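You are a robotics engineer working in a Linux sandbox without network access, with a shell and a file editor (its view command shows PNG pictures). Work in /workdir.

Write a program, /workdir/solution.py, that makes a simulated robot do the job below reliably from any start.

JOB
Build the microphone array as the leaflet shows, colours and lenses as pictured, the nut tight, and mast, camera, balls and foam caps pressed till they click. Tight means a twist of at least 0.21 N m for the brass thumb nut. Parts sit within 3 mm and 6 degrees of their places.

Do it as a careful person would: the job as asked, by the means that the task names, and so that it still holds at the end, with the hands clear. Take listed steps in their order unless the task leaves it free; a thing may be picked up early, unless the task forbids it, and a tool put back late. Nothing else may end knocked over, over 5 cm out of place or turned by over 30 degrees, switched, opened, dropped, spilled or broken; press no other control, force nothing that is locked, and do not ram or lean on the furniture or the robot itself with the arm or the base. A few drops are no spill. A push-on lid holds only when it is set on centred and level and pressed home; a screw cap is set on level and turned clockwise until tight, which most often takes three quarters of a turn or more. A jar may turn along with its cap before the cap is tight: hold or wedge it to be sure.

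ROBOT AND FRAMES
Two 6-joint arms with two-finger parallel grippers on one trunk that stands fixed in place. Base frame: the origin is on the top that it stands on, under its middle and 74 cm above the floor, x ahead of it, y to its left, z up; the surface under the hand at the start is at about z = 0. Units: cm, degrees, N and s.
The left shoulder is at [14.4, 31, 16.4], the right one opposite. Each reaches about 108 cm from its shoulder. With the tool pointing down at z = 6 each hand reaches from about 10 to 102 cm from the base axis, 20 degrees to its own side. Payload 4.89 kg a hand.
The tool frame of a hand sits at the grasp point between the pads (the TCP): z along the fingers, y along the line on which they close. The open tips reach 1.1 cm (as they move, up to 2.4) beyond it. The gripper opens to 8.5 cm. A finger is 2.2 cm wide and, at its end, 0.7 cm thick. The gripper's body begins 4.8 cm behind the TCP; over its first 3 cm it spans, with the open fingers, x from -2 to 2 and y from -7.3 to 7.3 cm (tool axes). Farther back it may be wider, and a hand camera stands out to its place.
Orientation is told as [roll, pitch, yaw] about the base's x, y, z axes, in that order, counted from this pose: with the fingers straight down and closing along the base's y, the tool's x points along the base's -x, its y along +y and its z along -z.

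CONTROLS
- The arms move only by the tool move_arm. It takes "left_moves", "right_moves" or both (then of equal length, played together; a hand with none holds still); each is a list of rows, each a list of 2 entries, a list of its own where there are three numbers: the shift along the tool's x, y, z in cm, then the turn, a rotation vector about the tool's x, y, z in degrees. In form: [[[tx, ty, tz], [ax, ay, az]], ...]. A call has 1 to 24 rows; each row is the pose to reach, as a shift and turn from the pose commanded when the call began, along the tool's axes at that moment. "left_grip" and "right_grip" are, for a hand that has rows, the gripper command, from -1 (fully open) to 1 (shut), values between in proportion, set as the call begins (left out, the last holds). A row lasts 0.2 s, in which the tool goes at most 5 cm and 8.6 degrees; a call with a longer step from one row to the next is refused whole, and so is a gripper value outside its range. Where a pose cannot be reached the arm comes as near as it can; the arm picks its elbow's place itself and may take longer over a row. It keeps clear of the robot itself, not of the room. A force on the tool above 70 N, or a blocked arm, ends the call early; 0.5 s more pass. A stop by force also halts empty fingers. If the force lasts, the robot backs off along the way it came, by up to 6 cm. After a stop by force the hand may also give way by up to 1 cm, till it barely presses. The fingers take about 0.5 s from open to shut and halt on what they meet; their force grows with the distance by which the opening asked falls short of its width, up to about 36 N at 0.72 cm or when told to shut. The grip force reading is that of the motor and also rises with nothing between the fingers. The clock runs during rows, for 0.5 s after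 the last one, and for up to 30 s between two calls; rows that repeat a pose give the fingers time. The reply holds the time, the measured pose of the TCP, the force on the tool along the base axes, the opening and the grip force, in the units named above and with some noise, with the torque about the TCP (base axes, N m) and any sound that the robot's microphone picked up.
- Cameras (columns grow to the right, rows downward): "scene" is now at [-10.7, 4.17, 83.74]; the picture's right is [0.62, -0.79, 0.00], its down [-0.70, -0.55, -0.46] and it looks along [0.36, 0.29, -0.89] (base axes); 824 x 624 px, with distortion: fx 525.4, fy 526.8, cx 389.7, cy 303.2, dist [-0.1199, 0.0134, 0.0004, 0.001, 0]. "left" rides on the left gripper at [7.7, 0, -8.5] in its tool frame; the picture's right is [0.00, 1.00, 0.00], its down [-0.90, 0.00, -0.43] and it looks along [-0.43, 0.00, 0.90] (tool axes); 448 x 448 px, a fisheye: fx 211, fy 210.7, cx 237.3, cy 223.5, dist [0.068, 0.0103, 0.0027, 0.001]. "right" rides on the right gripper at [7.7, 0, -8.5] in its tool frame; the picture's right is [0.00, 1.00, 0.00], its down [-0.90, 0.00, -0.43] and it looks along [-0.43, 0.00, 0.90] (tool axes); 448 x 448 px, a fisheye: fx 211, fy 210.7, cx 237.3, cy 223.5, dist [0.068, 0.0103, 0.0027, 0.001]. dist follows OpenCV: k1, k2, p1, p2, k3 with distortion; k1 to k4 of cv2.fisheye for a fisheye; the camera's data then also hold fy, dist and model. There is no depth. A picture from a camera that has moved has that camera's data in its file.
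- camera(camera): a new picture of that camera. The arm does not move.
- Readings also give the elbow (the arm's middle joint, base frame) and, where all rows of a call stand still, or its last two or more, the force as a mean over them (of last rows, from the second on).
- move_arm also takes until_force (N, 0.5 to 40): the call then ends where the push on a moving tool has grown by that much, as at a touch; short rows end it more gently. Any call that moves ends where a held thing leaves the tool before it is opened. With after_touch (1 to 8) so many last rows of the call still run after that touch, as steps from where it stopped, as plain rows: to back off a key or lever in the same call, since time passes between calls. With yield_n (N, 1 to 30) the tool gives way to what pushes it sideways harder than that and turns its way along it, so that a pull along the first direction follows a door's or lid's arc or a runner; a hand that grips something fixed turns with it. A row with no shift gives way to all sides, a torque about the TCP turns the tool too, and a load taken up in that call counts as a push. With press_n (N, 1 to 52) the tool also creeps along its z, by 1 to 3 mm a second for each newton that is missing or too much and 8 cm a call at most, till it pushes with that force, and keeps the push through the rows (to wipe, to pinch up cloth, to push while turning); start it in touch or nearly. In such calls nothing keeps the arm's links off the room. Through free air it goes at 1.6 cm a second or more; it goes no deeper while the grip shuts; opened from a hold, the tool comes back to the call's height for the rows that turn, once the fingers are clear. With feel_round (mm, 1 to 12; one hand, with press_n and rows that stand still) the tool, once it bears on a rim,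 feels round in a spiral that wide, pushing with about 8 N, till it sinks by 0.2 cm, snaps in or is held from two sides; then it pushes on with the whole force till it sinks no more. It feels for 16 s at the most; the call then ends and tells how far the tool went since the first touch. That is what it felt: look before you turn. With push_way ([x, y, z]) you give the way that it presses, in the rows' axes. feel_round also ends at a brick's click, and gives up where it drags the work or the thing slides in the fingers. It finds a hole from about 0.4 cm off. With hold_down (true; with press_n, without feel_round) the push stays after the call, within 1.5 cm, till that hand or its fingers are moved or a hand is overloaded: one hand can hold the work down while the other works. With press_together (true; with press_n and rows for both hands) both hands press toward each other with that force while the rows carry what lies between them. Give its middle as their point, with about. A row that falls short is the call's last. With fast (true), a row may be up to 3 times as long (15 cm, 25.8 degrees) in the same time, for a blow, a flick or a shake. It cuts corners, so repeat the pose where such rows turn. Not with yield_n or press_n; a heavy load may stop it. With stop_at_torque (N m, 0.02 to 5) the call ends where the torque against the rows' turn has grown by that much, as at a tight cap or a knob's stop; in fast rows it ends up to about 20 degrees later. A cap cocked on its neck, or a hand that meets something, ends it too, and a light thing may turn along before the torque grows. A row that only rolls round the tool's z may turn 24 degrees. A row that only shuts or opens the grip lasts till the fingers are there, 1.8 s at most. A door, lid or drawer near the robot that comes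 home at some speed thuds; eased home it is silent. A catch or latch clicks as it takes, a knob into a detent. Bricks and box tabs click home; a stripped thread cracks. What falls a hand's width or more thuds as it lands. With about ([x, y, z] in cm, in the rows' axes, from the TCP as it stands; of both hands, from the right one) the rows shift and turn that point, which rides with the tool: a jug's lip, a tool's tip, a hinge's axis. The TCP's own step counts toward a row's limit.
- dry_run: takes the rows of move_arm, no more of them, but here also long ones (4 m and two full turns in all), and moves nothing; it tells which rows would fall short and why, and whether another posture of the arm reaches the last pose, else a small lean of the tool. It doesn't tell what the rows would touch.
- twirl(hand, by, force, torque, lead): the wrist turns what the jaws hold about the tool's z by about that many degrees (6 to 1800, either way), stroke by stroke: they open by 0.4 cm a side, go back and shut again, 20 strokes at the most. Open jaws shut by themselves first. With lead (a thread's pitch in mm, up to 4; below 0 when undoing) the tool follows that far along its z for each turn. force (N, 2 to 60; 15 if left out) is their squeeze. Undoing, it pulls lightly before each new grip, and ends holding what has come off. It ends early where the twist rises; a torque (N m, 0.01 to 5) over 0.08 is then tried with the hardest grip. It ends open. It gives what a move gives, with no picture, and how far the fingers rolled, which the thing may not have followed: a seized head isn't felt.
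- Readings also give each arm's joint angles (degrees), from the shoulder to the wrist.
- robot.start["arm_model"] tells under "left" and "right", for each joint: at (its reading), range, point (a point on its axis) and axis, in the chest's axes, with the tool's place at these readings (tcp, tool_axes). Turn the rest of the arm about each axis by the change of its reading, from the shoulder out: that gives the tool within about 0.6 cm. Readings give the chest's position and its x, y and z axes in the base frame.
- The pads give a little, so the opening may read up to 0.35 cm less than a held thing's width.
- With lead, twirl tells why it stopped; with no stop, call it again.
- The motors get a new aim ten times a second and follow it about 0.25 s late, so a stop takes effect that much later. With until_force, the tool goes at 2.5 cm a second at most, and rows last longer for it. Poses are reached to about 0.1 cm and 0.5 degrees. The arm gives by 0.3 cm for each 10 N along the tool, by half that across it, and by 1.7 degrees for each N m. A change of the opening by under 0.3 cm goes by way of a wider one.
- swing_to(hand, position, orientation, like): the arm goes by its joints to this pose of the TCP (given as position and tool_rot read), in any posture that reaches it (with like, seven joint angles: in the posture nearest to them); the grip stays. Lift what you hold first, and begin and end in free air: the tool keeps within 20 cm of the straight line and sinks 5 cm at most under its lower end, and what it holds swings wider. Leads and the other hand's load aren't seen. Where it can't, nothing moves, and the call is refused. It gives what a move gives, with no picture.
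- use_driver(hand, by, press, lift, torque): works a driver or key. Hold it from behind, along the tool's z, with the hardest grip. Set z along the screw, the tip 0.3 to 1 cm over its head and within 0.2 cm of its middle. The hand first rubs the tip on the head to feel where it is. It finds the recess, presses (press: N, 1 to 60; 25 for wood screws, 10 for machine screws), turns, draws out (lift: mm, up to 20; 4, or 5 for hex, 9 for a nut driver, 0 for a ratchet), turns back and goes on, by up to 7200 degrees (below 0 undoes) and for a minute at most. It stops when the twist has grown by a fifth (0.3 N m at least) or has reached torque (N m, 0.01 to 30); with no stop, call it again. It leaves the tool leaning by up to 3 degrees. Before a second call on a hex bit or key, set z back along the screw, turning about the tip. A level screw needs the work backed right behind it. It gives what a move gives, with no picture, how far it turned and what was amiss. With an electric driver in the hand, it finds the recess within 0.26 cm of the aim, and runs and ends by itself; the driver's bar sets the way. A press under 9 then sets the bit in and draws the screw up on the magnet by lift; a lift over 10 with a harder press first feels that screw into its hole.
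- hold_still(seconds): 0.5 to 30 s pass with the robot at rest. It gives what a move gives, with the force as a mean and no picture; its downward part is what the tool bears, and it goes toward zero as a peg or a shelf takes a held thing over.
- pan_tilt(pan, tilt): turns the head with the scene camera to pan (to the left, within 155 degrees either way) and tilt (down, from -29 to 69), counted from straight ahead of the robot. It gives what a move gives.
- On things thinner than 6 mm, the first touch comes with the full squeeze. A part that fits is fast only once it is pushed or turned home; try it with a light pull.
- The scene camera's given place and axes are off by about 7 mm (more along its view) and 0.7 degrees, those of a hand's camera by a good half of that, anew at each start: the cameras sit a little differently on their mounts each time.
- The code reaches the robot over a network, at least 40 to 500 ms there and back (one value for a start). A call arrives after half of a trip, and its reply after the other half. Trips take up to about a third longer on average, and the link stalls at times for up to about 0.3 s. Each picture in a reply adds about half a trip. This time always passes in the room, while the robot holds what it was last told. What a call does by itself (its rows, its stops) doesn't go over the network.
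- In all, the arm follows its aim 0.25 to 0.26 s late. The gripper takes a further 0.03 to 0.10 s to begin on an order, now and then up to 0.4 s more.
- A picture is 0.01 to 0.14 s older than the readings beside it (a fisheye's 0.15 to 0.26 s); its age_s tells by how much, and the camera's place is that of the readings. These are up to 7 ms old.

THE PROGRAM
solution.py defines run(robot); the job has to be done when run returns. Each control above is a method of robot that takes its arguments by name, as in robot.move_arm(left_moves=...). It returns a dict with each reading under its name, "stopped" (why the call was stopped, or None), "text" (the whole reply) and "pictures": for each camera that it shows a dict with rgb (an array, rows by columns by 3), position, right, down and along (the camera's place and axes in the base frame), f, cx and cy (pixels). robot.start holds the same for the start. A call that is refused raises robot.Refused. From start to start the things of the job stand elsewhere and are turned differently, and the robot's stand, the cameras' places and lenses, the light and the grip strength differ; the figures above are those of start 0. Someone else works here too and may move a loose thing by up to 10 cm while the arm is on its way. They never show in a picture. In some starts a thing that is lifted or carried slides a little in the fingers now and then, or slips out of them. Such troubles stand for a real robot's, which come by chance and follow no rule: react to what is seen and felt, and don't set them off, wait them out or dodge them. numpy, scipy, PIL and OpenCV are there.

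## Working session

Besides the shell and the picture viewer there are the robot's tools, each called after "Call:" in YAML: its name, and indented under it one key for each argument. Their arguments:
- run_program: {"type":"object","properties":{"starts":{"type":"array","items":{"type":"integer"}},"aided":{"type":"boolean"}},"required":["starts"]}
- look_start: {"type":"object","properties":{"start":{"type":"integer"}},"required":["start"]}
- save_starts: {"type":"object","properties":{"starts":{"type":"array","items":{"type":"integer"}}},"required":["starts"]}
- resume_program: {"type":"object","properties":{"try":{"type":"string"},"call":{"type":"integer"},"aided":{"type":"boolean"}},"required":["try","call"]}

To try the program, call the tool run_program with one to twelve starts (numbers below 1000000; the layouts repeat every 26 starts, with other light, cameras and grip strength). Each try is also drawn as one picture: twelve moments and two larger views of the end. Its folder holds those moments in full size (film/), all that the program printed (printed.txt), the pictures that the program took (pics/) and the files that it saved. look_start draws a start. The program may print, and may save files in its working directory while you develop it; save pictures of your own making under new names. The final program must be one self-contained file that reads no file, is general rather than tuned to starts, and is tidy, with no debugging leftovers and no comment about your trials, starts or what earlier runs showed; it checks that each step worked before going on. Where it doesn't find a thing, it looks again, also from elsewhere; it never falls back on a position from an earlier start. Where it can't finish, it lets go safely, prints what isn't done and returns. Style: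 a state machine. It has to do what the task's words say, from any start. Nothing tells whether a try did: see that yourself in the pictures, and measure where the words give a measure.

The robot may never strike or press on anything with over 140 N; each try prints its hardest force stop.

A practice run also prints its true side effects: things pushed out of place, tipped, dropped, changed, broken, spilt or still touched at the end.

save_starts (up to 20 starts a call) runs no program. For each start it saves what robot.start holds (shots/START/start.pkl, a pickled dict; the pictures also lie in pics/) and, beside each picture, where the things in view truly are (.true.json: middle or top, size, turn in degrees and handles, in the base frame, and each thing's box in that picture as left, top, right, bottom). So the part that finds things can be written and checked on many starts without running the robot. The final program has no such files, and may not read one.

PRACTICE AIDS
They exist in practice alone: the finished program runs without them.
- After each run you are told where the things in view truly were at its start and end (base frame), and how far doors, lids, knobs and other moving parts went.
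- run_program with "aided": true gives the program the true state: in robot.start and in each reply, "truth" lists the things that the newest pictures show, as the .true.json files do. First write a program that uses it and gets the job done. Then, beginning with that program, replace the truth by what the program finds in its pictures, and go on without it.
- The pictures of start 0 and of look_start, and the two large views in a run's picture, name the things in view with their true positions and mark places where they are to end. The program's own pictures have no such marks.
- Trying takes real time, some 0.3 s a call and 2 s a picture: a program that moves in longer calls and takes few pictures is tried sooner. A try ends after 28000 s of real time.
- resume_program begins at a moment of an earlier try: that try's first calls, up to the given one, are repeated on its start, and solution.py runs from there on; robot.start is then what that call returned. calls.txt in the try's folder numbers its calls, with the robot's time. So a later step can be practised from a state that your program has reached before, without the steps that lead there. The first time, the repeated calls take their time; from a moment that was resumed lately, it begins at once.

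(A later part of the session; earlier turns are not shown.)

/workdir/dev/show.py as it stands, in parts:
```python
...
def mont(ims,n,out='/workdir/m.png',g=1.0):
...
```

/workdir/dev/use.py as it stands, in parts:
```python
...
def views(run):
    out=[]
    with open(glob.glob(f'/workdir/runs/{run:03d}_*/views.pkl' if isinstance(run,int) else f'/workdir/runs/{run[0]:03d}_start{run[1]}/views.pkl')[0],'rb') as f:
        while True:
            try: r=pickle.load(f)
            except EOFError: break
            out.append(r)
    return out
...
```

```bash
cd /workdir && cat dev/dbg.py dev/drop.py dev/use.py dev/snap.py mk.sh lg.sh lg2.sh raw.sh; cat dev/t41.py
```

```text
import pickle, time, traceback
np.set_printoptions(precision=2,suppress=True,linewidth=200)
_N=[0,0]; _B=[None]
def L(*a):
    with open('log.txt','a') as f: print(*a,file=f)
def ps(p): return f"{p.p} y{p.yaw:.1f} t{p.tilt:.1f}"
_TN={'base':'array base','cross':'white cross','camera':'stereo camera'}
def _truth(arm,part,pose):
    T=[t for t in arm.readings.get('truth') or [] if all(w in t['name'] for w in part.kind.name.split())]
    if not T: return ''
    m=pose.apply(part.kind.shape.middle); t=min(T,key=lambda t:np.linalg.norm(np.array(t['centre'])-m))
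    if np.linalg.norm(np.array(t['centre'])-m)>5: return ''
    return f"tb {np.array(t['centre'])-m} yaw {t['yaw']} tilt {t['tilt']}"
_look=Arm.look
def _look2(self):
    v=_look(self); b=_B[0]
    rec=dict(side=self.side,pic=self.readings['pictures'][self.side],mount=self.mounting.copy(),tool=(v.tool.p,v.tool.R),opening=v.opening,t=self.readings['t'],truth=self.readings.get('truth'),state=getattr(b,'_state',None))
    if b is not None:
        rec['parts']=[(p.kind.name,p.pose.p,p.pose.R,p.state) for p in b.scene.parts]
        rec['part']=b.scene.parts.index(b.part) if b.part in b.scene.parts else None
        rec['hold']=(b.hold.p,b.hold.R) if b.hold else None
        rec['step']=b.steps[0].name if b.steps else None
    v.n=_N[0]; _N[0]+=1
    rec['pic']=dict(rec['pic']); rec['pic']['rgb']=cv2.imencode('.jpg',np.ascontiguousarray(rec['pic']['rgb']),[1,97,cv2.IMWRITE_JPEG_SAMPLING_FACTOR,cv2.IMWRITE_JPEG_SAMPLING_FACTOR_444])[1]
    with open('views.pkl','ab') as f: pickle.dump(rec,f)
    if b is not None and b.part is not None:
        L(f'      view {v.n}', _truth(self,b.part,self.pose*b.hold if b.hold and b.arm is self else b.part.pose))
    return v
Arm.look=_look2
_call=Arm.call
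def _call2(self,control,**kw):
    _N[1]+=1
    try: r=_call(self,control,**kw)
    except Exception as e:
        L('      REFUSED',control,e); raise
    if control!='camera':
        h=self.side; l=self.readings
        extra=[x for x in r['text'].split('\n') if x and not x.startswith(('left_','right_','chest','head','t:','left joints','right joints','pictures','truth'))]
        o={k:(len(v) if k.endswith('moves') else v) for k,v in kw.items()}
        L(f"        c{_RC[0]} {control[:4]} {o} t{l['t']}",l[h+'_position'],l[h+'_tool_rot'],'F',l[h+'_contact_force'],'w',l[h+'_grip_width'],l[h+'_finger_force'],'M',l[h+'_moment'],[e[:110] for e in extra] or '')
    return r
Arm.call=_call2
_fit=fit_shape
def fit_shape(views,shape,pose,free,*a,**k):
    f=_fit(views,shape,pose,free,*a,**k)
    import sys
    if sys._getframe(1).f_code.co_name!='sightings':
        nm=[k for k,v in globals().items() if v is shape]
        L(f"      fit {nm[0] if nm else ''} {free} sup {f.support:.2f} n{f.count} change {pose.gap(f.pose)}")
    return f
_cal=calibrate
def calibrate(v,m):
    r=_cal(v,m); L('      calib',len(v),r); return r
def _wrap(name):
    f=getattr(Builder,name)
    def g(self):
        _B[0]=self; self._state=name; t=time.process_time()
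        L(f"{name} [{self.steps[0].name if self.steps else ''}] {self.arm.side} t{self.arm.readings['t']} c{_RC[0]} w{time.time()-_T0:.0f} p{time.process_time():.0f}")
        try: r=f(self)
        except Exception as e:
            L('   !!!',repr(e))
            if not isinstance(e,(Trouble,self.robot.Refused)): L(traceback.format_exc())
            raise
        finally:
            dt=time.process_time()-t
            if dt>2: L(f'      cpu {dt:.1f}')
        if name=='choose_station':
            L('      station',self.station.p,'lacking',[k.name for k in self.scene.lacking()])
        if name=='approach' and self.grip: L('      grip',ps(self.grip.tool),'cost %.2f'%self.grip.cost,'open',self.grip.opening,'relay',self.relay,'part',ps(self.part.pose))
        return r
    g.__name__=name; setattr(Builder,name,g)
import re as _re, inspect as _in
for _n,_f in list(vars(Builder).items()):
    if _in.isfunction(_f) and _f.__code__.co_argcount==1 and _n in 'get_bearings take_stock choose_station choose search approach sight take lift carry set_down aim insert tighten release next_step recover finish inspect find_work press_home retake put_back verify check'.split(): _wrap(_n)

_RC=[0]; _RESUME=None; _T0=time.time(); _LIMIT=4800
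class _Robot:
    def __init__(s,r): s._r=r; s.start=r.start; s.Refused=r.Refused
    def __getattr__(s,n):
        f=getattr(s._r,n)
        def g(**k):
            _RC[0]+=1; s.n=s.__dict__.get('n',0)+1
            if s.n>1500 or time.time()-_T0>_LIMIT or time.process_time()>900: raise RuntimeError('dev limit')
            r=f(**k)
            if n=='dry_run' and 'every row' not in r['text']: L('        dry',r['text'][r['text'].find('('):][:130])
            return r
        return g
_blk=lambda bs:[(b.pose.p,b.pose.R,b.half,b.radius) for b in bs]
_unblk=lambda bs:[Block(Pose(p,R),h,r) for p,R,h,r in bs]
_choose=Builder.choose
def _choose2(self):
    sc=self.scene
    snap=dict(call=_RC[0],parts=[(p.kind.name,p.pose.p,p.pose.R,p.state) for p in sc.parts],leaflet=_blk(sc.leaflet),rack=_blk(sc.rack),aside=_blk(sc.aside),free=sc.free_table,station=(self.station.p,self.station.R),mounts=(self.left.mounting,self.right.mounting),steps=len(self.steps),arm=self.arm.side)
    with open('snaps.pkl','ab') as f: pickle.dump(snap,f)
    L('   SNAP',_RC[0])
    return _choose(self)
_choose2.__name__='choose'; Builder.choose=_choose2
def restore(robot,s):
    b=Builder(robot); sc=b.scene; _RC[0]=s['call']
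    sc.parts=[Part(KIT[k],Pose(p,R),st) for k,p,R,st in s['parts']]; sc.leaflet=_unblk(s['leaflet']); sc.rack=_unblk(s['rack']); sc.aside=_unblk(s['aside']); sc.free_table=s['free']
    b.station=Pose(*s['station']); b.left.mounting,b.right.mounting=s['mounts']; b.steps=list(STEPS[len(STEPS)-s['steps']:]); b.arm=getattr(b,s['arm'])
    return b
def run(robot):
    robot=_Robot(robot)
    if _RESUME is None: return Builder(robot).run()
    import base64,zlib
    b=restore(robot,pickle.loads(zlib.decompress(base64.b64decode(_RESUME)))); b.get_bearings=b.choose
    if '_hook' in globals(): _hook(b)
    b.run()


_PLAN={}
_B_STARTS=[(25.7,42.0),(27.8,40.5),(25.9,41.4),(21.8,40.0),(29.8,40.6)]
_init=Builder.__init__
def _init2(self,robot):
    _init(self,robot)
    c=[t['centre'] for t in robot.start['truth'] if 'base' in t['name']]
    grpB=bool(c) and any(abs(c[0][0]-x)+abs(c[0][1]-y)<0.25 for x,y in _B_STARTS)
    rng=np.random.default_rng(int(1000*abs(robot.start['left_position'][0]))+_SEED)
    for k in (_DROP_B if grpB else _DROP_A): _PLAN[k]=rng.uniform(0.1,0.7)
    if grpB: self.steps=self.steps[:_LAST_B]
    L('   drop plan',_PLAN)
Builder.__init__=_init2
_travel=Builder.travel
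def _travel2(self,arm,goal,opening=None,onward=()):
    name=self.step.name if self.steps else ''
    if self.hold is None or self._state!='carry' or name not in _PLAN or self.relay: return _travel(self,arm,goal,opening,onward)
    legs=self.surroundings(arm).route(goal,arm.opening,self.load(arm),4.2)
    if legs is None or not arm.can_follow([p for leg in legs for p in leg],onward): return False
    share=_PLAN.pop(name); k=max(range(len(legs)),key=lambda i:np.linalg.norm((legs[i][0].p-legs[i][-1].p)[:2]))
    for leg in legs[:k]: arm.follow(leg)
    n=max(1,int(share*len(legs[k]))); arm.follow(legs[k][:n])
    L('   !!! DROP at',arm.pose.p)
    rows=[arm.row(p) for p in legs[k][n:n+2]] or [STILL]
    arm.play(rows,min(8.5,arm.opening+1.2)); arm.set_opening(0)
    raise Trouble('dropped on purpose')
Builder.travel=_travel2
_review=Scene.review
def _review2(self,views):
    before=set(self.parts); _review(self,views)
    if before:
        for p in self.parts:
            if p not in before: L('   !!! found',p.kind.name,ps(p.pose),_truth(_B[0].arm,p,p.pose))
Scene.review=_review2
_SEED=0; _LAST_B=8; _DROP_B=['camera','ball','mast','cross']; _DROP_A=['nut','mount','red microphone','cap']; _LIMIT=3900
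import sys,glob,pickle,json,time
sys.path.insert(0,'/workdir')
for f in sorted(glob.glob('/workdir/src/*.py')): exec(compile(open(f).read(),f,'exec'))
from dev.show import mont
np.set_printoptions(precision=2,suppress=True,linewidth=200)
def oldviews(run,idx,mount=np.zeros(6)):
    log=pickle.load(open(glob.glob(f'/workdir/runs/{run:03d}_*/log.pkl')[0],'rb'))
    if idx is None: idx=range(len(log))
    return [View(log[i][2],mount,Pose(*log[i][3]),log[i][4]) for i in idx]
def overlay(v,items,centre=None,r=45,size=448,g=0.7,flip=False,screens=()):
    if centre is None:
        sh,po=items[0]; centre=po.apply((sh.hull.min(0)+sh.hull.max(0))/2)
    c=v.project(centre); k=size/(2*r)
    M=np.array([[k,0,size/2-k*c[0]],[0,k,size/2-k*c[1]]])
    im=cv2.warpAffine(np.ascontiguousarray(v.picture['rgb']),M,(size,size),flags=cv2.INTER_CUBIC)
    im=(255*(im/255.)**g).astype(np.uint8)
    for sh,po in items:
        pr=Probes(v,sh,po,2,screens)
        for u in pr.pixels@M[:,:2].T+M[:,2]: cv2.circle(im,(int(u[0]*4),int(u[1]*4)),5,(255,0,0),-1,cv2.LINE_AA,2)
    return im[::-1,::-1] if flip else im
def views(run):
    out=[]
    with open(glob.glob(f'/workdir/runs/{run:03d}_*/views.pkl' if isinstance(run,int) else f'/workdir/runs/{run[0]:03d}_start{run[1]}/views.pkl')[0],'rb') as f:
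        while True:
            try: r=pickle.load(f)
            except EOFError: break
            out.append(r)
    return out
def mk(r,mount=None):
    p=dict(r['pic']); p['rgb']=cv2.imdecode(p['rgb'],1)
    v=View(p,r['mount'] if mount is None else mount,Pose(*r['tool']),r['opening']); v.rec=r; v.picture=p; return v
def raw(r,n=None,size=448):
    im=cv2.imdecode(r['pic']['rgb'],1)
    if size!=448: im=cv2.resize(im,(size,size),interpolation=cv2.INTER_AREA)
    if n is not None: cv2.putText(im,str(n),(2,16),0,0.55,(255,255,0),2)
    return im
def sheet(run,idx=None,n=6,size=300,g=0.75):
    V=views(run); idx=range(len(V)) if idx is None else idx
    mont([raw(V[i],i,size) for i in idx if i<len(V)],n,g=g)
def survey(n):
    run=16 if n in (0,1,8,11) else 20 if n<15 else 21
    V=views((run,n)); return V[:22] if run==16 else V
def parts(r): return [Part(KIT[k],Pose(p,R),s) for k,p,R,s in r['parts']]
def cur(r):
    p=parts(r)[r['part']]
    if r['hold']: p.pose=Pose(*r['tool'])*Pose(*r['hold'])
    return p
def zoom(run,idx,r=60,size=320,n=5,dots=True,g=0.7):
    V=views(run); ims=[]
    for i in idx:
        v=mk(V[i]); p=cur(V[i]); im=overlay(v,[(p.kind.shape,p.pose)] if dots else [],p.middle,r=r,size=size,g=g).copy()
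        cv2.putText(im,f"{i} {V[i]['state']}",(2,16),0,0.55,(0,255,255),2); ims.append(im)
    mont(ims,n)
from dev.sim import *
def snap(run,call):
    f=open(glob.glob(f'runs/{run}*/snaps.pkl')[0],'rb')
    while True:
        s=pickle.load(f)
        if s['call']==call: break
    r=Robot(); b=r.b=Builder(r); sc=b.scene
    ub=lambda bs:[Block(Pose(p,R),h,r) for p,R,h,r in bs]
    sc.parts=[Part(KIT[k],Pose(p,R),st) for k,p,R,st in s['parts']]; sc.leaflet=ub(s['leaflet']); sc.rack=ub(s['rack']); sc.aside=ub(s['aside']); sc.free_table=s['free']
    b.station=Pose(*s['station']); b.steps=list(STEPS[len(STEPS)-s['steps']:]); b.arm=getattr(b,s['arm'])
    sc.review=lambda *a,**k:None
    o=b.other(b.arm); r.P[o.side]=b.park_for(b.arm); r.P[b.arm.side]=pointing_down(b.station.p+[0,0,22],-90); b.left.readings.update(r.rep())
    return b
#!/bin/bash
cd /workdir; cat src/*.py dev/dbg.py "$@" > solution.py; python3 -m py_compile solution.py
#!/bin/bash
# compact per-step log
python3 - "$@" <<'P'
import sys,glob,re
f=glob.glob(f'/workdir/runs/{sys.argv[1]}/log.txt')[0]; out=[]; cur=''
for l in open(f):
    l=l.rstrip(); s=l.strip()
    if l.startswith('        c'):
        for k in ('left the tool','thud','feel_round','crack','overload','blocked'):
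            if k in l: cur+=' <'+k+'>'
        if 'twir' in l: cur+=' tw'+(re.search(r'rolled: ([-\d]+)',l) or [0,'?'])[1]+(re.search(r"stopped: ([^']*)",l) or [0,''])[1][:60]
        continue
    if s.startswith('SNAP'): out.append(cur); cur='#'+s[5:]; continue
    if not l.startswith(' '):
        w=s.split()[0]
        if w=='approach': cur+=' '+re.sub(r' c\d+','',s[9:])
        elif w in('search','recover','set_down','finish','inspect','get_bearings','take_stock','put_back') : cur+=' '+w.upper()+(' '+s.split(']')[1] if w=='finish' else '')
        elif w in('sight','take','aim','release'): cur+=' |'+w[0]
    elif s.startswith('fit'):
        m=re.search(r'sup (\S+) n\d+ change \[(.*)\]',s); c=[float(x) for x in m[2].split()]
        d=(c[0]**2+c[1]**2+c[2]**2)**.5; r=(c[3]**2+c[4]**2+c[5]**2)**.5
        cur+=' '+m[1][1:]+(f'(d{d:.2f} r{r:.1f})' if d>0.25 or r>2.5 else '')
    elif s.startswith('view'):
        m=re.search(r'view (\d+) tb \[(.*)\] yaw (\S+) tilt (\S+)',s)
        if m:
            c=[float(x) for x in m[2].split()]
            if max(map(abs,c))>0.2 or float(m[4])>2: cur+=f' v{m[1]}TB{c}t{m[4]}'
    elif s.startswith('grip'):
        m=re.search(r't(\d+)\.\d cost (\S+) open \S+ relay (\w+)',s); cur+=(f' lean{180-int(m[1])}' if m[1]!='180' else '')+(' RELAY' if m[3]=='True' else '')
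    elif s.startswith(('!!!','station','Trace','File','REFUSED')) or 'Error' in s: cur+=' '+s[:110]
    elif s.startswith('calib'): cur+=' cal '+s[-22:-15]
out.append(cur); print('\n'.join(o[:int(sys.argv[2]) if len(sys.argv)>2 else 420] for o in out[:int(sys.argv[3]) if len(sys.argv)>3 else 60]))
P
#!/bin/bash
# per-step log without the finder's fits
./lg.sh "$1" 4000 ${3:-60} | sed -E 's/(SEARCH|TAKE_STOCK)( (cal [^ ]* *[0-9.]+|\.[0-9]+(\([^)]*\))?))+/\1/g; s/ w[0-9]+ p[0-9]+//; s/Trouble//g; s/the (left|right) arm stopped short: stopped in//' | tail -n +2 | cut -c1-${2:-330}
#!/bin/bash
# raw.sh run from to
awk -v a=$2 -v b=$3 '/^        c[0-9]/{n=substr($1,2)+0} n>=a&&n<=b' /workdir/runs/$1/log.txt | grep -v " hold " | sed "s/right_//g; s/left_//g; s/'//g; s/push_way: \[[^]]*\], //; s/^ *//; s/the force on the tool changed.*/touch/; s/; the commanded.*//; s/(\(left\|right\) hand)//" | cut -c1-${4:-210}
from dev.use import *
V=views((36,66))
for idx in ([59,60,61],[62,63,64],range(65,79)):
    vs=[mk(V[i]) for i in idx]
    sc=Scene(HEAD_PILLAR); sc.parts=parts(V[59]); sc.fallen.add(KIT['cross']); t=time.time()
    print([k.name for k in sc.lacking()])
    ch=Chart(vs)
    for rest in sc.rests(KIT['cross']):
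        for m,p in sightings(ch,KIT['cross'],rest,sc.taken()): print(rest.p,m,p.middle,p.pose.yaw,p.pose.tilt)
    print(time.time()-t)
```

```bash
cd /workdir && ./raw.sh 038_start61 505 560 230 | cut -c1-230 | head -90
```

```text
view 81 
c508 move {moves: 17, grip: -1.0} t782.0 [31.98, 53.63, 19.96] [0.0, -0.4, 51.9] F [0.4, 0.3, 0.1] w 8.53 0.2 M [0.01, -0.01, 0.02] 
c509 move {moves: 17, grip: -1.0} t786.1 [32.61, 53.18, 19.95] [0.0, 0.1, -67.9] F [-0.6, 0.1, 0.5] w 8.53 0.0 M [0.0, 0.0, -0.03] 
view 82 
fit CROSS (0, 1, 5) sup 0.89 n1848 change [ 0.09  0.03  0.    0.    0.   -2.54]
fit CROSS (0, 1, 5) sup 0.36 n1826 change [ 0.57 -0.05  0.    0.    0.    0.45]
fit CROSS (0, 1, 2, 3, 4, 5) sup 0.90 n1848 change [ 0.21  0.04 -0.08 -1.54  0.67  0.52]
!!! found cross [28.25 60.31  0.  ] y-8.7 t0.0 tb [-0.05 -0.01 -0.  ] yaw -8.0 tilt 0
SNAP 511
choose [cross] left t787.4 c511 w825 p52
approach [cross] left t787.4 c511 w825 p52
c514 move {moves: 9, grip: -0.4494117647058824} t792.6 [28.4, 60.2, 8.88] [-0.3, 0.1, -8.7] F [0.4, 0.3, -0.1] w 6.17 0.1 M [-0.04, 0.03, 0.0] 
grip [28.25 60.31  2.32] y-8.7 t180.0 cost 1.63 open 6.16 relay True part [28.25 60.31  0.  ] y-8.7 t0.0
sight [cross] left t792.6 c514 w828 p52
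view 83 tb [-0.05 -0.01 -0.  ] yaw -8.0 tilt 0
fit CROSS (0, 1, 5) sup 0.73 n440 change [-0.02 -0.02  0.    0.    0.    0.07]
!!! Trouble(things near the cross have moved)
recover [cross] left t793.9 c516 w831 p52
c517 move {moves: 7} t796.6 [28.37, 60.28, 13.98] [-0.2, 0.2, -8.9] F [0.2, -0.7, 0.8] w 6.17 0.0 M [-0.02, 0.01, -0.02] 
SNAP 517
choose [cross] left t796.6 c517 w832 p52
approach [cross] left t796.6 c517 w832 p52
c520 move {moves: 15, grip: -0.4494117647058824} t801.0 [28.37, 60.89, 8.97] [-0.1, 9.8, 81.6] F [-0.2, 0.0, 0.2] w 6.17 0.1 M [0.0, 0.03, -0.01] 
grip [28.25 60.42  2.48] y81.4 t170.0 cost 1.83 open 6.16 relay True part [28.23 60.29  0.  ] y-8.6 t0.0
sight [cross] left t801.0 c520 w836 p52
view 84 tb [-0.03  0.01 -0.  ] yaw -8.0 tilt 0
fit CROSS (0, 1, 5) sup 0.80 n451 change [ 0.01  0.01  0.    0.    0.   -0.06]
take [cross] left t802.4 c522 w838 p53
c523 move {until_force: 6, moves: 10} t805.5 [28.32, 60.89, 4.91] [-0.1, 9.8, 81.5] F [0.1, 0.2, 0.3] w 6.17 0.1 M [0.01, 0.01, 0.0] 
c524 move {until_force: 6, moves: 6} t807.5 [28.26, 60.29, 2.51] [0.0, 10.5, 81.5] F [-0.2, 0.5, -0.5] w 6.17 0.0 M [0.0, 0.01, 0.05] 
c525 move {moves: 1, grip: 1.0} t809.1 [28.21, 60.34, 2.78] [-0.1, 10.3, 81.2] F [-0.1, -0.3, 8.5] w 4.41 34.3 M [0.04, -0.29, -0.21] 
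view 85 tb [-0.04 -0.2  -0.  ] yaw -9.0 tilt 0
fit CROSS (0,) sup 0.69 n340 change [-0.02 -0.12  0.    0.    0.    0.  ]
lift [cross] left t810.4 c527 w847 p53
c528 move {moves: 4} t812.3 [28.34, 60.81, 4.61] [0.2, 10.0, 81.2] F [0.5, 0.0, -1.1] w 4.41 33.9 M [0.03, 0.02, -0.04] 
carry [cross] left t812.3 c528 w850 p53
c530 move {moves: 2} t813.7 [28.3, 60.75, 7.21] [0.2, 10.1, 81.2] F [-0.6, 0.2, -1.5] w 4.41 33.7 M [-0.04, -0.02, 0.01] 
c531 move {moves: 6} t815.7 [23.12, 78.02, 6.99] [0.0, 10.3, 105.2] F [-0.6, -0.8, 0.0] w 4.41 33.6 M [0.03, 0.01, -0.02] 
c532 move {moves: 2} t816.9 [22.97, 77.81, 6.48] [-0.5, 10.1, 105.0] F [0.7, -0.2, -1.4] w 4.41 33.6 M [0.02, 0.0, -0.01] 
set_down [cross] left t816.9 c532 w856 p53
c533 move {until_force: 3, moves: 24} t820.4 [22.91, 77.86, 4.29] [-0.5, 10.2, 105.0] F [1.2, -0.9, 0.5] w 4.41 33.9 M [-0.01, 0.0, -0.04] [stopped in row 14 : touch
c534 move {moves: 1, grip: -0.33176470588235296} t821.5 [22.91, 77.86, 4.28] [-0.5, 10.2, 105.0] F [0.2, 0.8, -0.5] w 5.72 0.0 M [0.05, 0.01, 0.03] 
c535 move {moves: 4} t823.1 [22.9, 77.88, 7.23] [-0.5, 10.2, 105.0] F [0.1, 0.6, 0.8] w 5.72 0.0 M [-0.04, -0.02, 0.0] 
view 86 tb [-0.05 -0.05 -0.  ] yaw 15.0 tilt 0
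fit CROSS (0, 1, 5) sup 0.75 n411 change [0.04 0.03 0.   0.   0.   0.1 ]
SNAP 537
choose [cross] left t824.4 c537 w863 p53
approach [cross] left t824.4 c537 w863 p53
c540 move {moves: 3, grip: -0.4494117647058824} t826.8 [22.95, 77.7, 9.53] [0.1, 0.1, 105.1] F [0.3, 0.3, 0.2] w 6.21 0.1 M [-0.06, 0.0, 0.02] 
grip [23.   77.78  2.97] y105.1 t180.0 cost 0.14 open 6.16 relay False part [23.   77.78  1.5 ] y15.1 t0.0
sight [cross] left t826.8 c540 w865 p53
view 87 tb [-0.09 -0.08 -0.  ] yaw 15.0 tilt 0
fit CROSS (0, 1, 5) sup 0.71 n440 change [-0.   -0.01  0.    0.    0.   -0.01]
take [cross] left t828.1 c542 w868 p53
c543 move {until_force: 6, moves: 10} t831.3 [23.05, 77.69, 5.56] [0.1, 0.1, 105.1] F [0.2, 0.0, 0.0] w 6.21 0.1 M [-0.02, 0.01, 0.02] 
c544 move {until_force: 6, moves: 7} t833.4 [23.1, 77.79, 2.81] [0.1, 0.1, 105.1] F [0.0, -0.5, 0.4] w 6.21 0.1 M [-0.04, 0.05, 0.02] 
c545 move {moves: 1} t834.3 [22.99, 77.81, 2.97] [-0.4, 0.0, 105.1] F [-0.8, -0.3, -1.3] w 6.21 0.1 M [0.02, 0.01, -0.01] 
c546 move {moves: 1, grip: 1.0} t836.0 [22.99, 77.81, 3.0] [-0.3, 0.0, 105.1] F [-0.5, 1.2, -0.1] w 4.66 32.9 M [0.03, -0.02, 0.03] 
view 88 tb [ 0.01  0.03 -0.  ] yaw 15.0 tilt 1
fit CROSS (0,) sup 0.60 n338 change [-0.03  0.1   0.    0.    0.    0.  ]
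lift [cross] left t837.3 c548 w876 p53
c549 move {moves: 5} t839.4 [23.01, 77.83, 5.4] [0.2, 0.0, 105.1] F [-0.3, -0.9, -0.4] w 4.66 32.9 M [-0.01, 0.0, -0.01] 
carry [cross] left t839.4 c549 w878 p53
c551 move {moves: 5} t841.6 [22.88, 77.81, 20.56] [0.2, 0.0, 105.1] F [0.5, -0.1, -0.7] w 4.66 32.8 M [0.01, 0.0, -0.02] 
c552 move {moves: 12} t844.9 [34.21, 34.11, 19.99] [-0.1, -0.1, 30.9] F [0.0, 0.2, -0.2] w 4.66 31.8 M [-0.03, 0.0, 0.04] 
c553 move {moves: 11} t848.0 [46.55, -4.16, 20.73] [-0.4, -0.2, 0.3] F [-0.6, 0.5, -1.0] w 4.66 32.5 M [0.02, 0.0, 0.02] 
c554 move {moves: 3} t849.3 [47.14, -4.24, 15.06] [-0.2, 0.2, 0.4] F [0.0, 0.6, -1.0] w 4.66 32.6 M [-0.01, -0.02, 0.03] 
aim [cross] left t849.3 c554 w890 p54
view 89 tb [-0.07 -0.04 -0.29] yaw -90.0 tilt 0
fit CROSS (0, 4) sup 0.55 n338 change [-0.08 -0.    0.   -0.02  3.04 -0.  ]
fit MAST (0, 1) sup 0.88 n123 change [-0.08  0.03  0.    0.    0.    0.  ]
insert [cross] left t850.6 c556 w894 p54
c557 move {until_force: 4, moves: 4} t852.7 [46.86, -4.24, 13.83] [-0.3, 2.8, 0.3] F [-0.3, 0.5, -0.2] w 4.64 32.3 M [0.0, -0.01, 0.03] 
c558 move {moves: 1} t853.6 [46.99, -4.28, 13.83] [-0.5, 3.2, -0.2] F [-0.3, -0.7, -1.1] w 4.64 32.4 M [0.0, 0.01, -0.01] 
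c559 move {moves: 1} t854.5 [46.86, -4.21, 13.69] [-0.3, 2.7, 0.3] F [0.4, 0.4, -1.0] w 4.64 32.0 M [-0.01, -0.01, 0.04] 
c560 move {moves: 1} t855.5 [46.91, -4.32, 13.78] [0.2, 3.0, 0.4] F [-0.2, -0.2, -0.7] w 4.64 32.7 M [-0.02, -0.01, 0.02] 
```

```bash
cd /workdir && for s in 66 33 58 59 11 34 62 61 42 70; do echo "== $s"; grep -n '!!!' runs/038_start$s/log.txt | cut -c1-190 | awk -F: '{k=$0; sub(/^[0-9]+:/,"",k); if(k!=p) print; p=k}' | head -22; done
```

```text
== 66
126:   !!! Trouble('the base is not where it was')
145:   !!! found base [22.75 40.06  0.  ] y-68.9 t0.0 tb [0.05 0.14 0.07] yaw -69.0 tilt 0
167:   !!! Trouble('the right arm stopped short: stopped in row 8 (right hand): the held thing left the tool; the commanded pose is now the measured one')
183:   !!! found base [27.18 36.47  0.  ] y-86.6 t0.0 tb [0.12 0.13 0.07] yaw -87.0 tilt 0
339:   !!! Trouble('the right arm stopped short: stopped in row 9 (right hand): the held thing left the tool; the commanded pose is now the measured one')
366:   !!! found ball [33.23 -0.48  0.65] y81.1 t80.0 
414:   !!! Trouble('things near the ball have moved')
420:   !!! Trouble('there is no way to take the ball')
== 33
129:   !!! Trouble('the fingers did not get hold of the base')
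150:   !!! found base [24.34 39.47  0.  ] y-99.5 t0.0 tb [ 0.06 -0.07  0.07] yaw -99.0 tilt 0
342:   !!! Trouble('the right arm stopped short: stopped in row 8 (right hand): the held thing left the tool; the commanded pose is now the measured one')
406:   !!! found ball [39.33 -4.26  0.65] y122.0 t80.0 
== 58
174:   !!! DROP at [40.08 60.2  13.21]
177:   !!! Trouble('dropped on purpose')
344:   !!! found camera [39.41 58.74  0.  ] y-96.6 t0.0 tb [0.31 0.25 0.  ] yaw -97.0 tilt 0
414:   !!! DROP at [31.3   2.14  8.52]
417:   !!! Trouble('dropped on purpose')
480:   !!! found ball [ 18.59 -15.36   0.65] y76.9 t80.0 
532:   !!! Trouble('things near the ball have moved')
703:   !!! found ball [37.09  1.1   0.65] y-134.5 t80.0 
717:   !!! Trouble('the ball is not where it was')
804:   !!! found ball [36.48  8.79  0.65] y-1.3 t80.0 
== 59
462:   !!! DROP at [26.88 64.65  6.87]
465:   !!! Trouble('dropped on purpose')
505:   !!! found nut [26.99 63.59  0.  ] y-0.0 t0.0 tb [0.01 0.11 0.05] yaw -121.0 tilt 0
515:   !!! Trouble('the nut is not where it was')
555:   !!! found nut [30.13 70.03  0.  ] y-0.0 t0.0 tb [0.07 0.17 0.05] yaw -122.0 tilt 0
627:   !!! DROP at [24.88 10.77 11.88]
630:   !!! Trouble('dropped on purpose')
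728:   !!! found mount [27.83 14.3   1.5 ] y-72.7 t90.0 tb [0.1  0.06 0.  ] yaw 17.0 tilt 90
== 11
454:   !!! DROP at [39.65 45.08  9.52]
457:   !!! Trouble('dropped on purpose')
497:   !!! found nut [39.76 44.57  0.  ] y-0.0 t0.0 tb [-0.06  0.03  0.05] yaw -133.0 tilt 0
614:   !!! DROP at [35.85 29.19 11.66]
617:   !!! Trouble('dropped on purpose')
682:   !!! found mount [39.72 30.47  1.8 ] y-0.0 t180.0 tb [-0.02  0.13 -0.  ] yaw -97.0 tilt 180
735:   !!! Trouble('the mount is not where it was')
835:   !!! found mount [31.43  0.55  0.  ] y-0.0 t0.0 tb [ 0.07  0.15 -0.  ] yaw -114.0 tilt 0
== 34
285:   !!! Trouble('the ball stopped -1.25 cm over its seat')
514:   !!! DROP at [30.43 65.72  7.14]
517:   !!! Trouble('dropped on purpose')
557:   !!! found nut [33.84 61.25  0.  ] y-0.0 t0.0 tb [0.06 0.05 0.05] yaw -108.0 tilt 0
629:   !!! DROP at [32.77 18.19 13.27]
632:   !!! Trouble('dropped on purpose')
685:   !!! found mount [30.14 33.72  1.5 ] y52.1 t90.0 tb [-0.19 -0.03  0.  ] yaw 143.0 tilt 90
906:   !!! DROP at [35.98 13.38 17.91]
909:   !!! Trouble('dropped on purpose')
935:   !!! found red microphone [ 37.32 -13.46   1.09] y90.2 t90.0 
== 62
141:   !!! Trouble('the right arm stopped short: stopped in row 7 (right hand): the held thing left the tool; the commanded pose is now the measured one')
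161:   !!! found base [25.97 39.85  0.  ] y-82.7 t0.0 tb [0.03 0.15 0.07] yaw -83.0 tilt 0
222:   !!! DROP at [39.97 39.98 12.91]
225:   !!! Trouble('dropped on purpose')
391:   !!! found camera [38.48 -0.79  2.37] y-6.8 t90.0 
404:   !!! Trouble('the camera is not where it was')
558:   !!! found camera [33.57 13.77  2.37] y-172.1 t90.0 
570:   !!! Trouble('the camera is not where it was')
734:   !!! found camera [26.42 21.61  2.37] y-93.6 t90.0 
745:   !!! Trouble('the camera is not where it was')
902:   !!! found camera [43.75 51.52  1.13] y-49.5 t90.0 tb [-1.31 -1.83  0.59] yaw 85.0 tilt 180
== 61
181:   !!! DROP at [37.13 55.15 13.21]
184:   !!! Trouble('dropped on purpose')
351:   !!! found camera [37.25 54.73  0.  ] y-86.9 t0.0 tb [-0.13  0.17  0.  ] yaw -85.0 tilt 0
418:   !!! DROP at [27.64 -1.21  5.39]
421:   !!! Trouble('dropped on purpose')
448:   !!! found ball [27.53 -1.02  0.65] y10.0 t80.0 
494:   !!! Trouble('the ball stopped -0.11 cm over its seat')
678:   !!! DROP at [30.83 39.82 14.95]
681:   !!! Trouble('dropped on purpose')
770:   !!! found mast [25.59 14.72  1.  ] y-88.2 t90.0 
865:   !!! found mast [30.84 39.44  0.  ] y55.1 t0.0 tb [-0.14  0.06  0.02] yaw 141.0 tilt 0
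960:   !!! DROP at [28.09 60.35 20.92]
963:   !!! Trouble('dropped on purpose')
980:   !!! found cross [28.25 60.31  0.  ] y-8.7 t0.0 tb [-0.05 -0.01 -0.  ] yaw -8.0 tilt 0
990:   !!! Trouble('things near the cross have moved')
1072:   !!! Trouble('the cross stopped 0.30 cm over its seat')
1076:   !!! Trouble('there is no way to bring the cross')
== 42
180:   !!! DROP at [33.55 64.1  13.29]
183:   !!! Trouble('dropped on purpose')
353:   !!! found camera [33.62 63.66  0.  ] y112.2 t0.0 tb [0.16 0.23 0.4 ] yaw -64.0 tilt 20
370:   !!! Trouble('the fingers did not get hold of the camera')
535:   !!! found camera [33.74 63.85  0.  ] y-64.6 t0.0 tb [-0.03  0.15  0.5 ] yaw -65.0 tilt 21
552:   !!! Trouble('the fingers did not get hold of the camera')
705:   !!! found camera [33.72 63.89  0.  ] y-66.0 t0.0 tb [-0.01  0.12  0.5 ] yaw -66.0 tilt 22
723:   !!! Trouble('the fingers did not get hold of the camera')
876:   !!! found camera [33.71 63.94  0.  ] y-65.7 t0.0 tb [0.   0.17 0.5 ] yaw -66.0 tilt 22
893:   !!! Trouble('the fingers did not get hold of the camera')
1046:   !!! found camera [33.73 63.95  0.  ] y-65.4 t0.0 tb [-0.02  0.16  0.5 ] yaw -66.0 tilt 22
1063:   !!! Trouble('the fingers did not get hold of the camera')
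1215:   !!! found camera [33.73 63.91  0.  ] y-65.7 t0.0 tb [-0.02  0.09  0.5 ] yaw -66.0 tilt 22
1233:   !!! Trouble('the fingers did not get hold of the camera')
1386:   !!! found camera [33.74 63.95  0.  ] y-66.4 t0.0 tb [-0.02  0.16  0.5 ] yaw -67.0 tilt 22
1403:   !!! Trouble('the fingers did not get hold of the camera')
1557:   !!! found camera [33.72 64.02  0.  ] y-67.2 t0.0 tb [-0.01  0.19  0.5 ] yaw -67.0 tilt 23
1574:   !!! Trouble('the fingers did not get hold of the camera')
1729:   !!! found camera [33.72 64.12  0.  ] y-67.1 t0.0 tb [-0.01  0.18  0.5 ] yaw -68.0 tilt 25
1746:   !!! Trouble('the fingers did not get hold of the camera')
== 70
127:   !!! Trouble('the base is not where it was')
147:   !!! found base [24.89 43.61  0.  ] y-78.7 t0.0 tb [-0.09 -0.11  0.07] yaw -79.0 tilt 0
207:   !!! DROP at [35.18 59.33  6.85]
210:   !!! Trouble('dropped on purpose')
368:   !!! found camera [35.38 59.96  2.37] y95.1 t90.0 tb [-0.15  0.04  0.03] yaw -80.0 tilt 90
380:   !!! Trouble('the camera is not where it was')
548:   !!! found camera [34.46 63.94  2.37] y-76.4 t90.0 tb [ 0.25 -0.59  0.03] yaw -80.0 tilt 90
743:   !!! found camera [46.08 74.95  1.13] y104.2 t90.0 tb [0.14 0.39 0.59] yaw 150.0 tilt 180
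755:   !!! Trouble('the camera is not where it was')
924:   !!! found camera [47.3  76.71  0.  ] y148.6 t0.0 tb [-0.21  0.08  0.  ] yaw 150.0 tilt 180
971:   !!! Trouble('the camera stopped 0.89 cm over its seat')
1031:   !!! Trouble('the camera stopped 0.87 cm over its seat')
1045:   !!! Trouble('the camera does not stand where it was put')
1212:   !!! found camera [ 42.69 -13.49   0.  ] y57.1 t0.0 tb [0.1  0.19 0.  ] yaw -120.0 tilt 180
1260:   !!! Trouble('the camera stopped -0.04 cm over its seat')
1283:   !!! Trouble('the camera is not where it was')
1451:   !!! found camera [ 43.73 -13.3    0.  ] y-122.8 t0.0 tb [-0.32 -0.31  0.  ] yaw 59.0 tilt 180
1496:   !!! Trouble('the camera stopped 0.91 cm over its seat')
1552:   !!! Trouble('the camera stopped 0.90 cm over its seat')
```

```bash
cd /workdir && ./raw.sh 038_start61 561 600 200 | head -50; for s in 66 33 58 59 11 34 62 42 70; do echo "== $s"; awk '/^      view/{v=$2} /!!!/{print v": "$0}' runs/038_start$s/log.txt | grep -v purpose | cut -c1-70 | tail -n 12 | awk '{printf "%s %s %s %s %s | ", $1,$3,$4,$5,$6}'; echo; done
```

```text
c561 move {until_force: 7, moves: 23} t859.3 [47.03, -4.37, 12.07] [-0.2, 3.1, 0.3] F [-0.3, 0.6, 1.6] w 4.64 32.6 M [0.0, 0.02, -0.01] [stopped in row 15 : touch
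c562 move {press_n: 9, feel_round: 5, moves: 6} t861.9 [46.99, -4.34, 11.52] [-0.2, 2.9, 0.3] F [-0.1, 0.1, 1.5] w 4.64 32.4 M [0.0, -0.01, 0.04] [the left tool went since the first touch: [-0.07, 0.0
c563 move {press_n: 20, yield_n: 2, moves: 6} t863.8 [47.0, -4.34, 11.5] [-0.2, 2.3, 0.3] F [-1.8, 2.4, 20.0] w 4.64 32.2 M [0.15, -0.11, 0.01] 
c564 move {moves: 11} t866.7 [46.88, -4.34, 14.27] [-0.2, 2.9, 0.3] F [-0.2, -0.3, -0.8] w 4.64 32.0 M [0.0, 0.0, -0.01] 
aim [cross] left t866.7 c564 w911 p54
view 90 tb [-0.07  0.03 -0.26] yaw -90.0 tilt 3
fit CROSS (0, 4) sup 0.56 n338 change [-0.05 -0.    0.   -0.02  2.92  0.  ]
fit MAST (0, 1) sup 0.83 n87 change [0.05 0.03 0.   0.   0.   0.  ]
insert [cross] left t868.0 c566 w914 p54
c567 move {until_force: 4, moves: 2} t869.6 [46.98, -4.19, 13.8] [-0.2, 2.9, 0.3] F [-1.0, 0.0, -1.0] w 4.64 31.9 M [0.01, -0.02, 0.02] 
c568 move {moves: 1} t870.6 [47.01, -4.37, 13.78] [-0.2, 2.9, 0.3] F [-0.1, -0.8, -0.4] w 4.64 31.5 M [0.02, 0.0, 0.04] 
c569 move {moves: 1} t871.5 [46.98, -4.26, 13.73] [-0.2, 2.9, 0.3] F [0.9, 0.8, -0.6] w 4.64 31.8 M [0.0, -0.02, -0.02] 
c570 move {until_force: 7, moves: 23} t876.0 [46.98, -4.25, 11.52] [-0.5, 3.3, 0.3] F [-0.4, -2.8, 0.3] w 4.64 32.1 M [-0.02, 0.0, -0.02] [stopped in row 19 : touch
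c571 move {press_n: 9, feel_round: 5, moves: 6} t893.1 [46.98, -4.22, 11.5] [0.1, 3.1, -0.1] F [0.0, -1.0, 9.0] w 4.64 32.1 M [-0.06, -0.08, -0.03] [the left tool went since the first touch: [-0.01, 0
c572 move {press_n: 20, yield_n: 2, moves: 6} t895.1 [46.99, -4.23, 11.5] [0.1, 3.0, 0.0] F [-0.4, 1.3, 18.5] w 4.64 32.1 M [0.01, -0.14, 0.05] 
!!! Trouble(the cross stopped 0.30 cm over its seat)
recover [cross] left t895.1 c572 w947 p54
c573 move {moves: 11} t898.0 [46.92, -4.26, 14.36] [0.3, 3.6, -0.1] F [0.1, -0.3, -0.5] w 4.64 31.7 M [0.01, 0.0, 0.01] 
carry [cross] left t898.0 c573 w951 p54
!!! Trouble(there is no way to bring the cross)
recover [cross] left t898.0 c573 w951 p55
c574 move {moves: 4} t900.1 [46.95, -4.25, 15.28] [0.3, 3.5, -0.1] F [0.3, 0.6, -0.4] w 4.64 31.7 M [0.0, -0.01, 0.01] 
carry [cross] left t900.1 c574 w954 p55
!!! Trouble(there is no way to bring the cross)
recover [cross] left t900.1 c574 w954 p55
c575 move {moves: 1} t901.7 [46.95, -4.25, 15.27] [0.3, 3.6, -0.1] F [0.1, -0.6, -1.1] w 4.64 31.9 M [-0.01, 0.03, 0.0] 
carry [cross] left t901.7 c575 w956 p55
!!! Trouble(there is no way to bring the cross)
recover [cross] left t901.7 c575 w957 p56
c576 move {moves: 1} t903.3 [46.95, -4.25, 15.27] [0.3, 3.6, -0.1] F [0.1, 0.1, -0.8] w 4.64 32.2 M [-0.01, -0.01, -0.02] 
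carry [cross] left t903.3 c576 w958 p56
!!! Trouble(there is no way to bring the cross)
recover [cross] left t903.3 c576 w959 p57
c577 move {moves: 1} t905.0 [46.95, -4.25, 15.27] [0.3, 3.6, -0.1] F [0.5, 0.7, -1.4] w 4.64 32.1 M [-0.01, -0.01, 0.0] 
carry [cross] left t905.0 c577 w961 p57
!!! Trouble(there is no way to bring the cross)
recover [cross] left t905.0 c577 w962 p57
c578 move {moves: 1} t906.6 [46.95, -4.25, 15.27] [0.3, 3.6, -0.1] F [-0.2, -1.0, -1.0] w 4.64 32.0 M [0.0, 0.0, 0.0] 
carry [cross] left t906.6 c578 w963 p57
!!! Trouble(there is no way to bring the cross)
recover [cross] left t906.6 c578 w964 p58
c579 move {moves: 1} t908.2 [46.95, -4.25, 15.27] [0.3, 3.6, -0.1] F [0.2, 0.5, 0.1] w 4.64 32.1 M [0.01, 0.01, 0.01] 
carry [cross] left t908.2 c579 w966 p58
!!! Trouble(there is no way to bring the cross)
finish [cross] left t908.2 c579 w966 p59
c580 move {until_force: 3, moves: 24} t913.3 [46.94, -4.21, 12.01] [0.2, 3.5, 0.0] F [1.4, -2.2, -1.8] w 4.64 32.4 M [-0.02, -0.05, 0.0] [stopped in row 19 : touch
c581 move {moves: 1, grip: -0.33176470588235296} t914.8 [46.94, -4.22, 11.99] [0.3, 3.6, 0.0] F [0.5, 0.6, -0.4] w 5.67 0.0 M [-0.03, -0.03, 0.03] 
c582 move {moves: 5} t916.5 [46.86, -4.24, 15.79] [0.3, 3.5, 0.0] F [-0.7, 0.4, 0.5] w 5.67 0.0 M [-0.02, -0.02, -0.01] 
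c584 move {moves: 15} t920.5 [38.71, 50.94, 29.73] [0.0, 2.4, 55.7] F [-0.4, 0.1, 0.2] w 5.67 0.0 M [0.0, 0.01, 0.0] 
c585 move {moves: 15} t924.2 [-1.52, 85.86, 47.83] [-0.5, -0.2, 129.9] F [0.0, 1.0, -0.4] w 5.67 0.0 M [0.02, 0.0, 0.0] 
== 66
48: Trouble('the right arm stopped | 51: found ball [33.23 -0.48 | 56: Trouble('things near the ball | 56: Trouble('there is no way | 56: Trouble('there is no way | 56: Trouble('there is no way | 56: Trouble('there is no way | 56: Trouble('there is no way | 56: Trouble('there is no way | 56: Trouble('there is no way | 56: Trouble('there is no way | 56: Trouble('there is no way | 
== 33
26: Trouble('the fingers did not | 29: found base [24.34 39.47 | 47: Trouble('the right arm stopped | 50: found ball [39.33 -4.26 | 
== 58
30: DROP at [40.08 60.2 | 33: found camera [39.41 58.74 | 39: DROP at [31.3 2.14 | 42: found ball [ 18.59 | 47: Trouble('things near the ball | 64: found ball [37.09 1.1 | 65: Trouble('the ball is not | 68: found ball [36.48 8.79 | 
== 59
58: DROP at [26.88 64.65 | 61: found nut [26.99 63.59 | 62: Trouble('the nut is not | 65: found nut [30.13 70.03 | 71: DROP at [24.88 10.77 | 74: found mount [27.83 14.3 | 
== 11
57: DROP at [39.65 45.08 | 60: found nut [39.76 44.57 | 69: DROP at [35.85 29.19 | 72: found mount [39.72 30.47 | 77: Trouble('the mount is not | 80: found mount [31.43 0.55 | 
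== 34
40: Trouble('the ball stopped -1.25 | 62: DROP at [30.43 65.72 | 65: found nut [33.84 61.25 | 71: DROP at [32.77 18.19 | 74: found mount [30.14 33.72 | 95: DROP at [35.98 13.38 | 98: found red microphone [ | 
== 62
27: Trouble('the right arm stopped | 30: found base [25.97 39.85 | 35: DROP at [39.97 39.98 | 38: found camera [38.48 -0.79 | 39: Trouble('the camera is not | 42: found camera [33.57 13.77 | 43: Trouble('the camera is not | 46: found camera [26.42 21.61 | 47: Trouble('the camera is not | 50: found camera [43.75 51.52 | 
== 42
45: found camera [33.71 63.94 | 46: Trouble('the fingers did not | 49: found camera [33.73 63.95 | 50: Trouble('the fingers did not | 53: found camera [33.73 63.91 | 54: Trouble('the fingers did not | 57: found camera [33.74 63.95 | 58: Trouble('the fingers did not | 61: found camera [33.72 64.02 | 62: Trouble('the fingers did not | 65: found camera [33.72 64.12 | 66: Trouble('the fingers did not | 
== 70
46: found camera [46.08 74.95 | 47: Trouble('the camera is not | 50: found camera [47.3 76.71 | 54: Trouble('the camera stopped 0.89 | 59: Trouble('the camera stopped 0.87 | 60: Trouble('the camera does not | 63: found camera [ 42.69 | 67: Trouble('the camera stopped -0.04 | 69: Trouble('the camera is not | 72: found camera [ 43.73 | 76: Trouble('the camera stopped 0.91 | 81: Trouble('the camera stopped 0.90 | 
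```

```bash
cd /workdir && cat > dev/t43.py <<'E'
from dev.use import *
ims=[]
for st,idx in ((66,(49,56)),(33,(48,50)),(58,(40,47)),(59,(72,74)),(11,(70,72)),(34,(96,98))):
    V=views((38,st))
    for i in idx: 
        im=raw(V[i],f'{st}:{i}',448); ims.append(im)
mont(ims,4,g=0.75)
E
OMP_NUM_THREADS=1 python3 -m dev.t43
```

```text
(no output)
```

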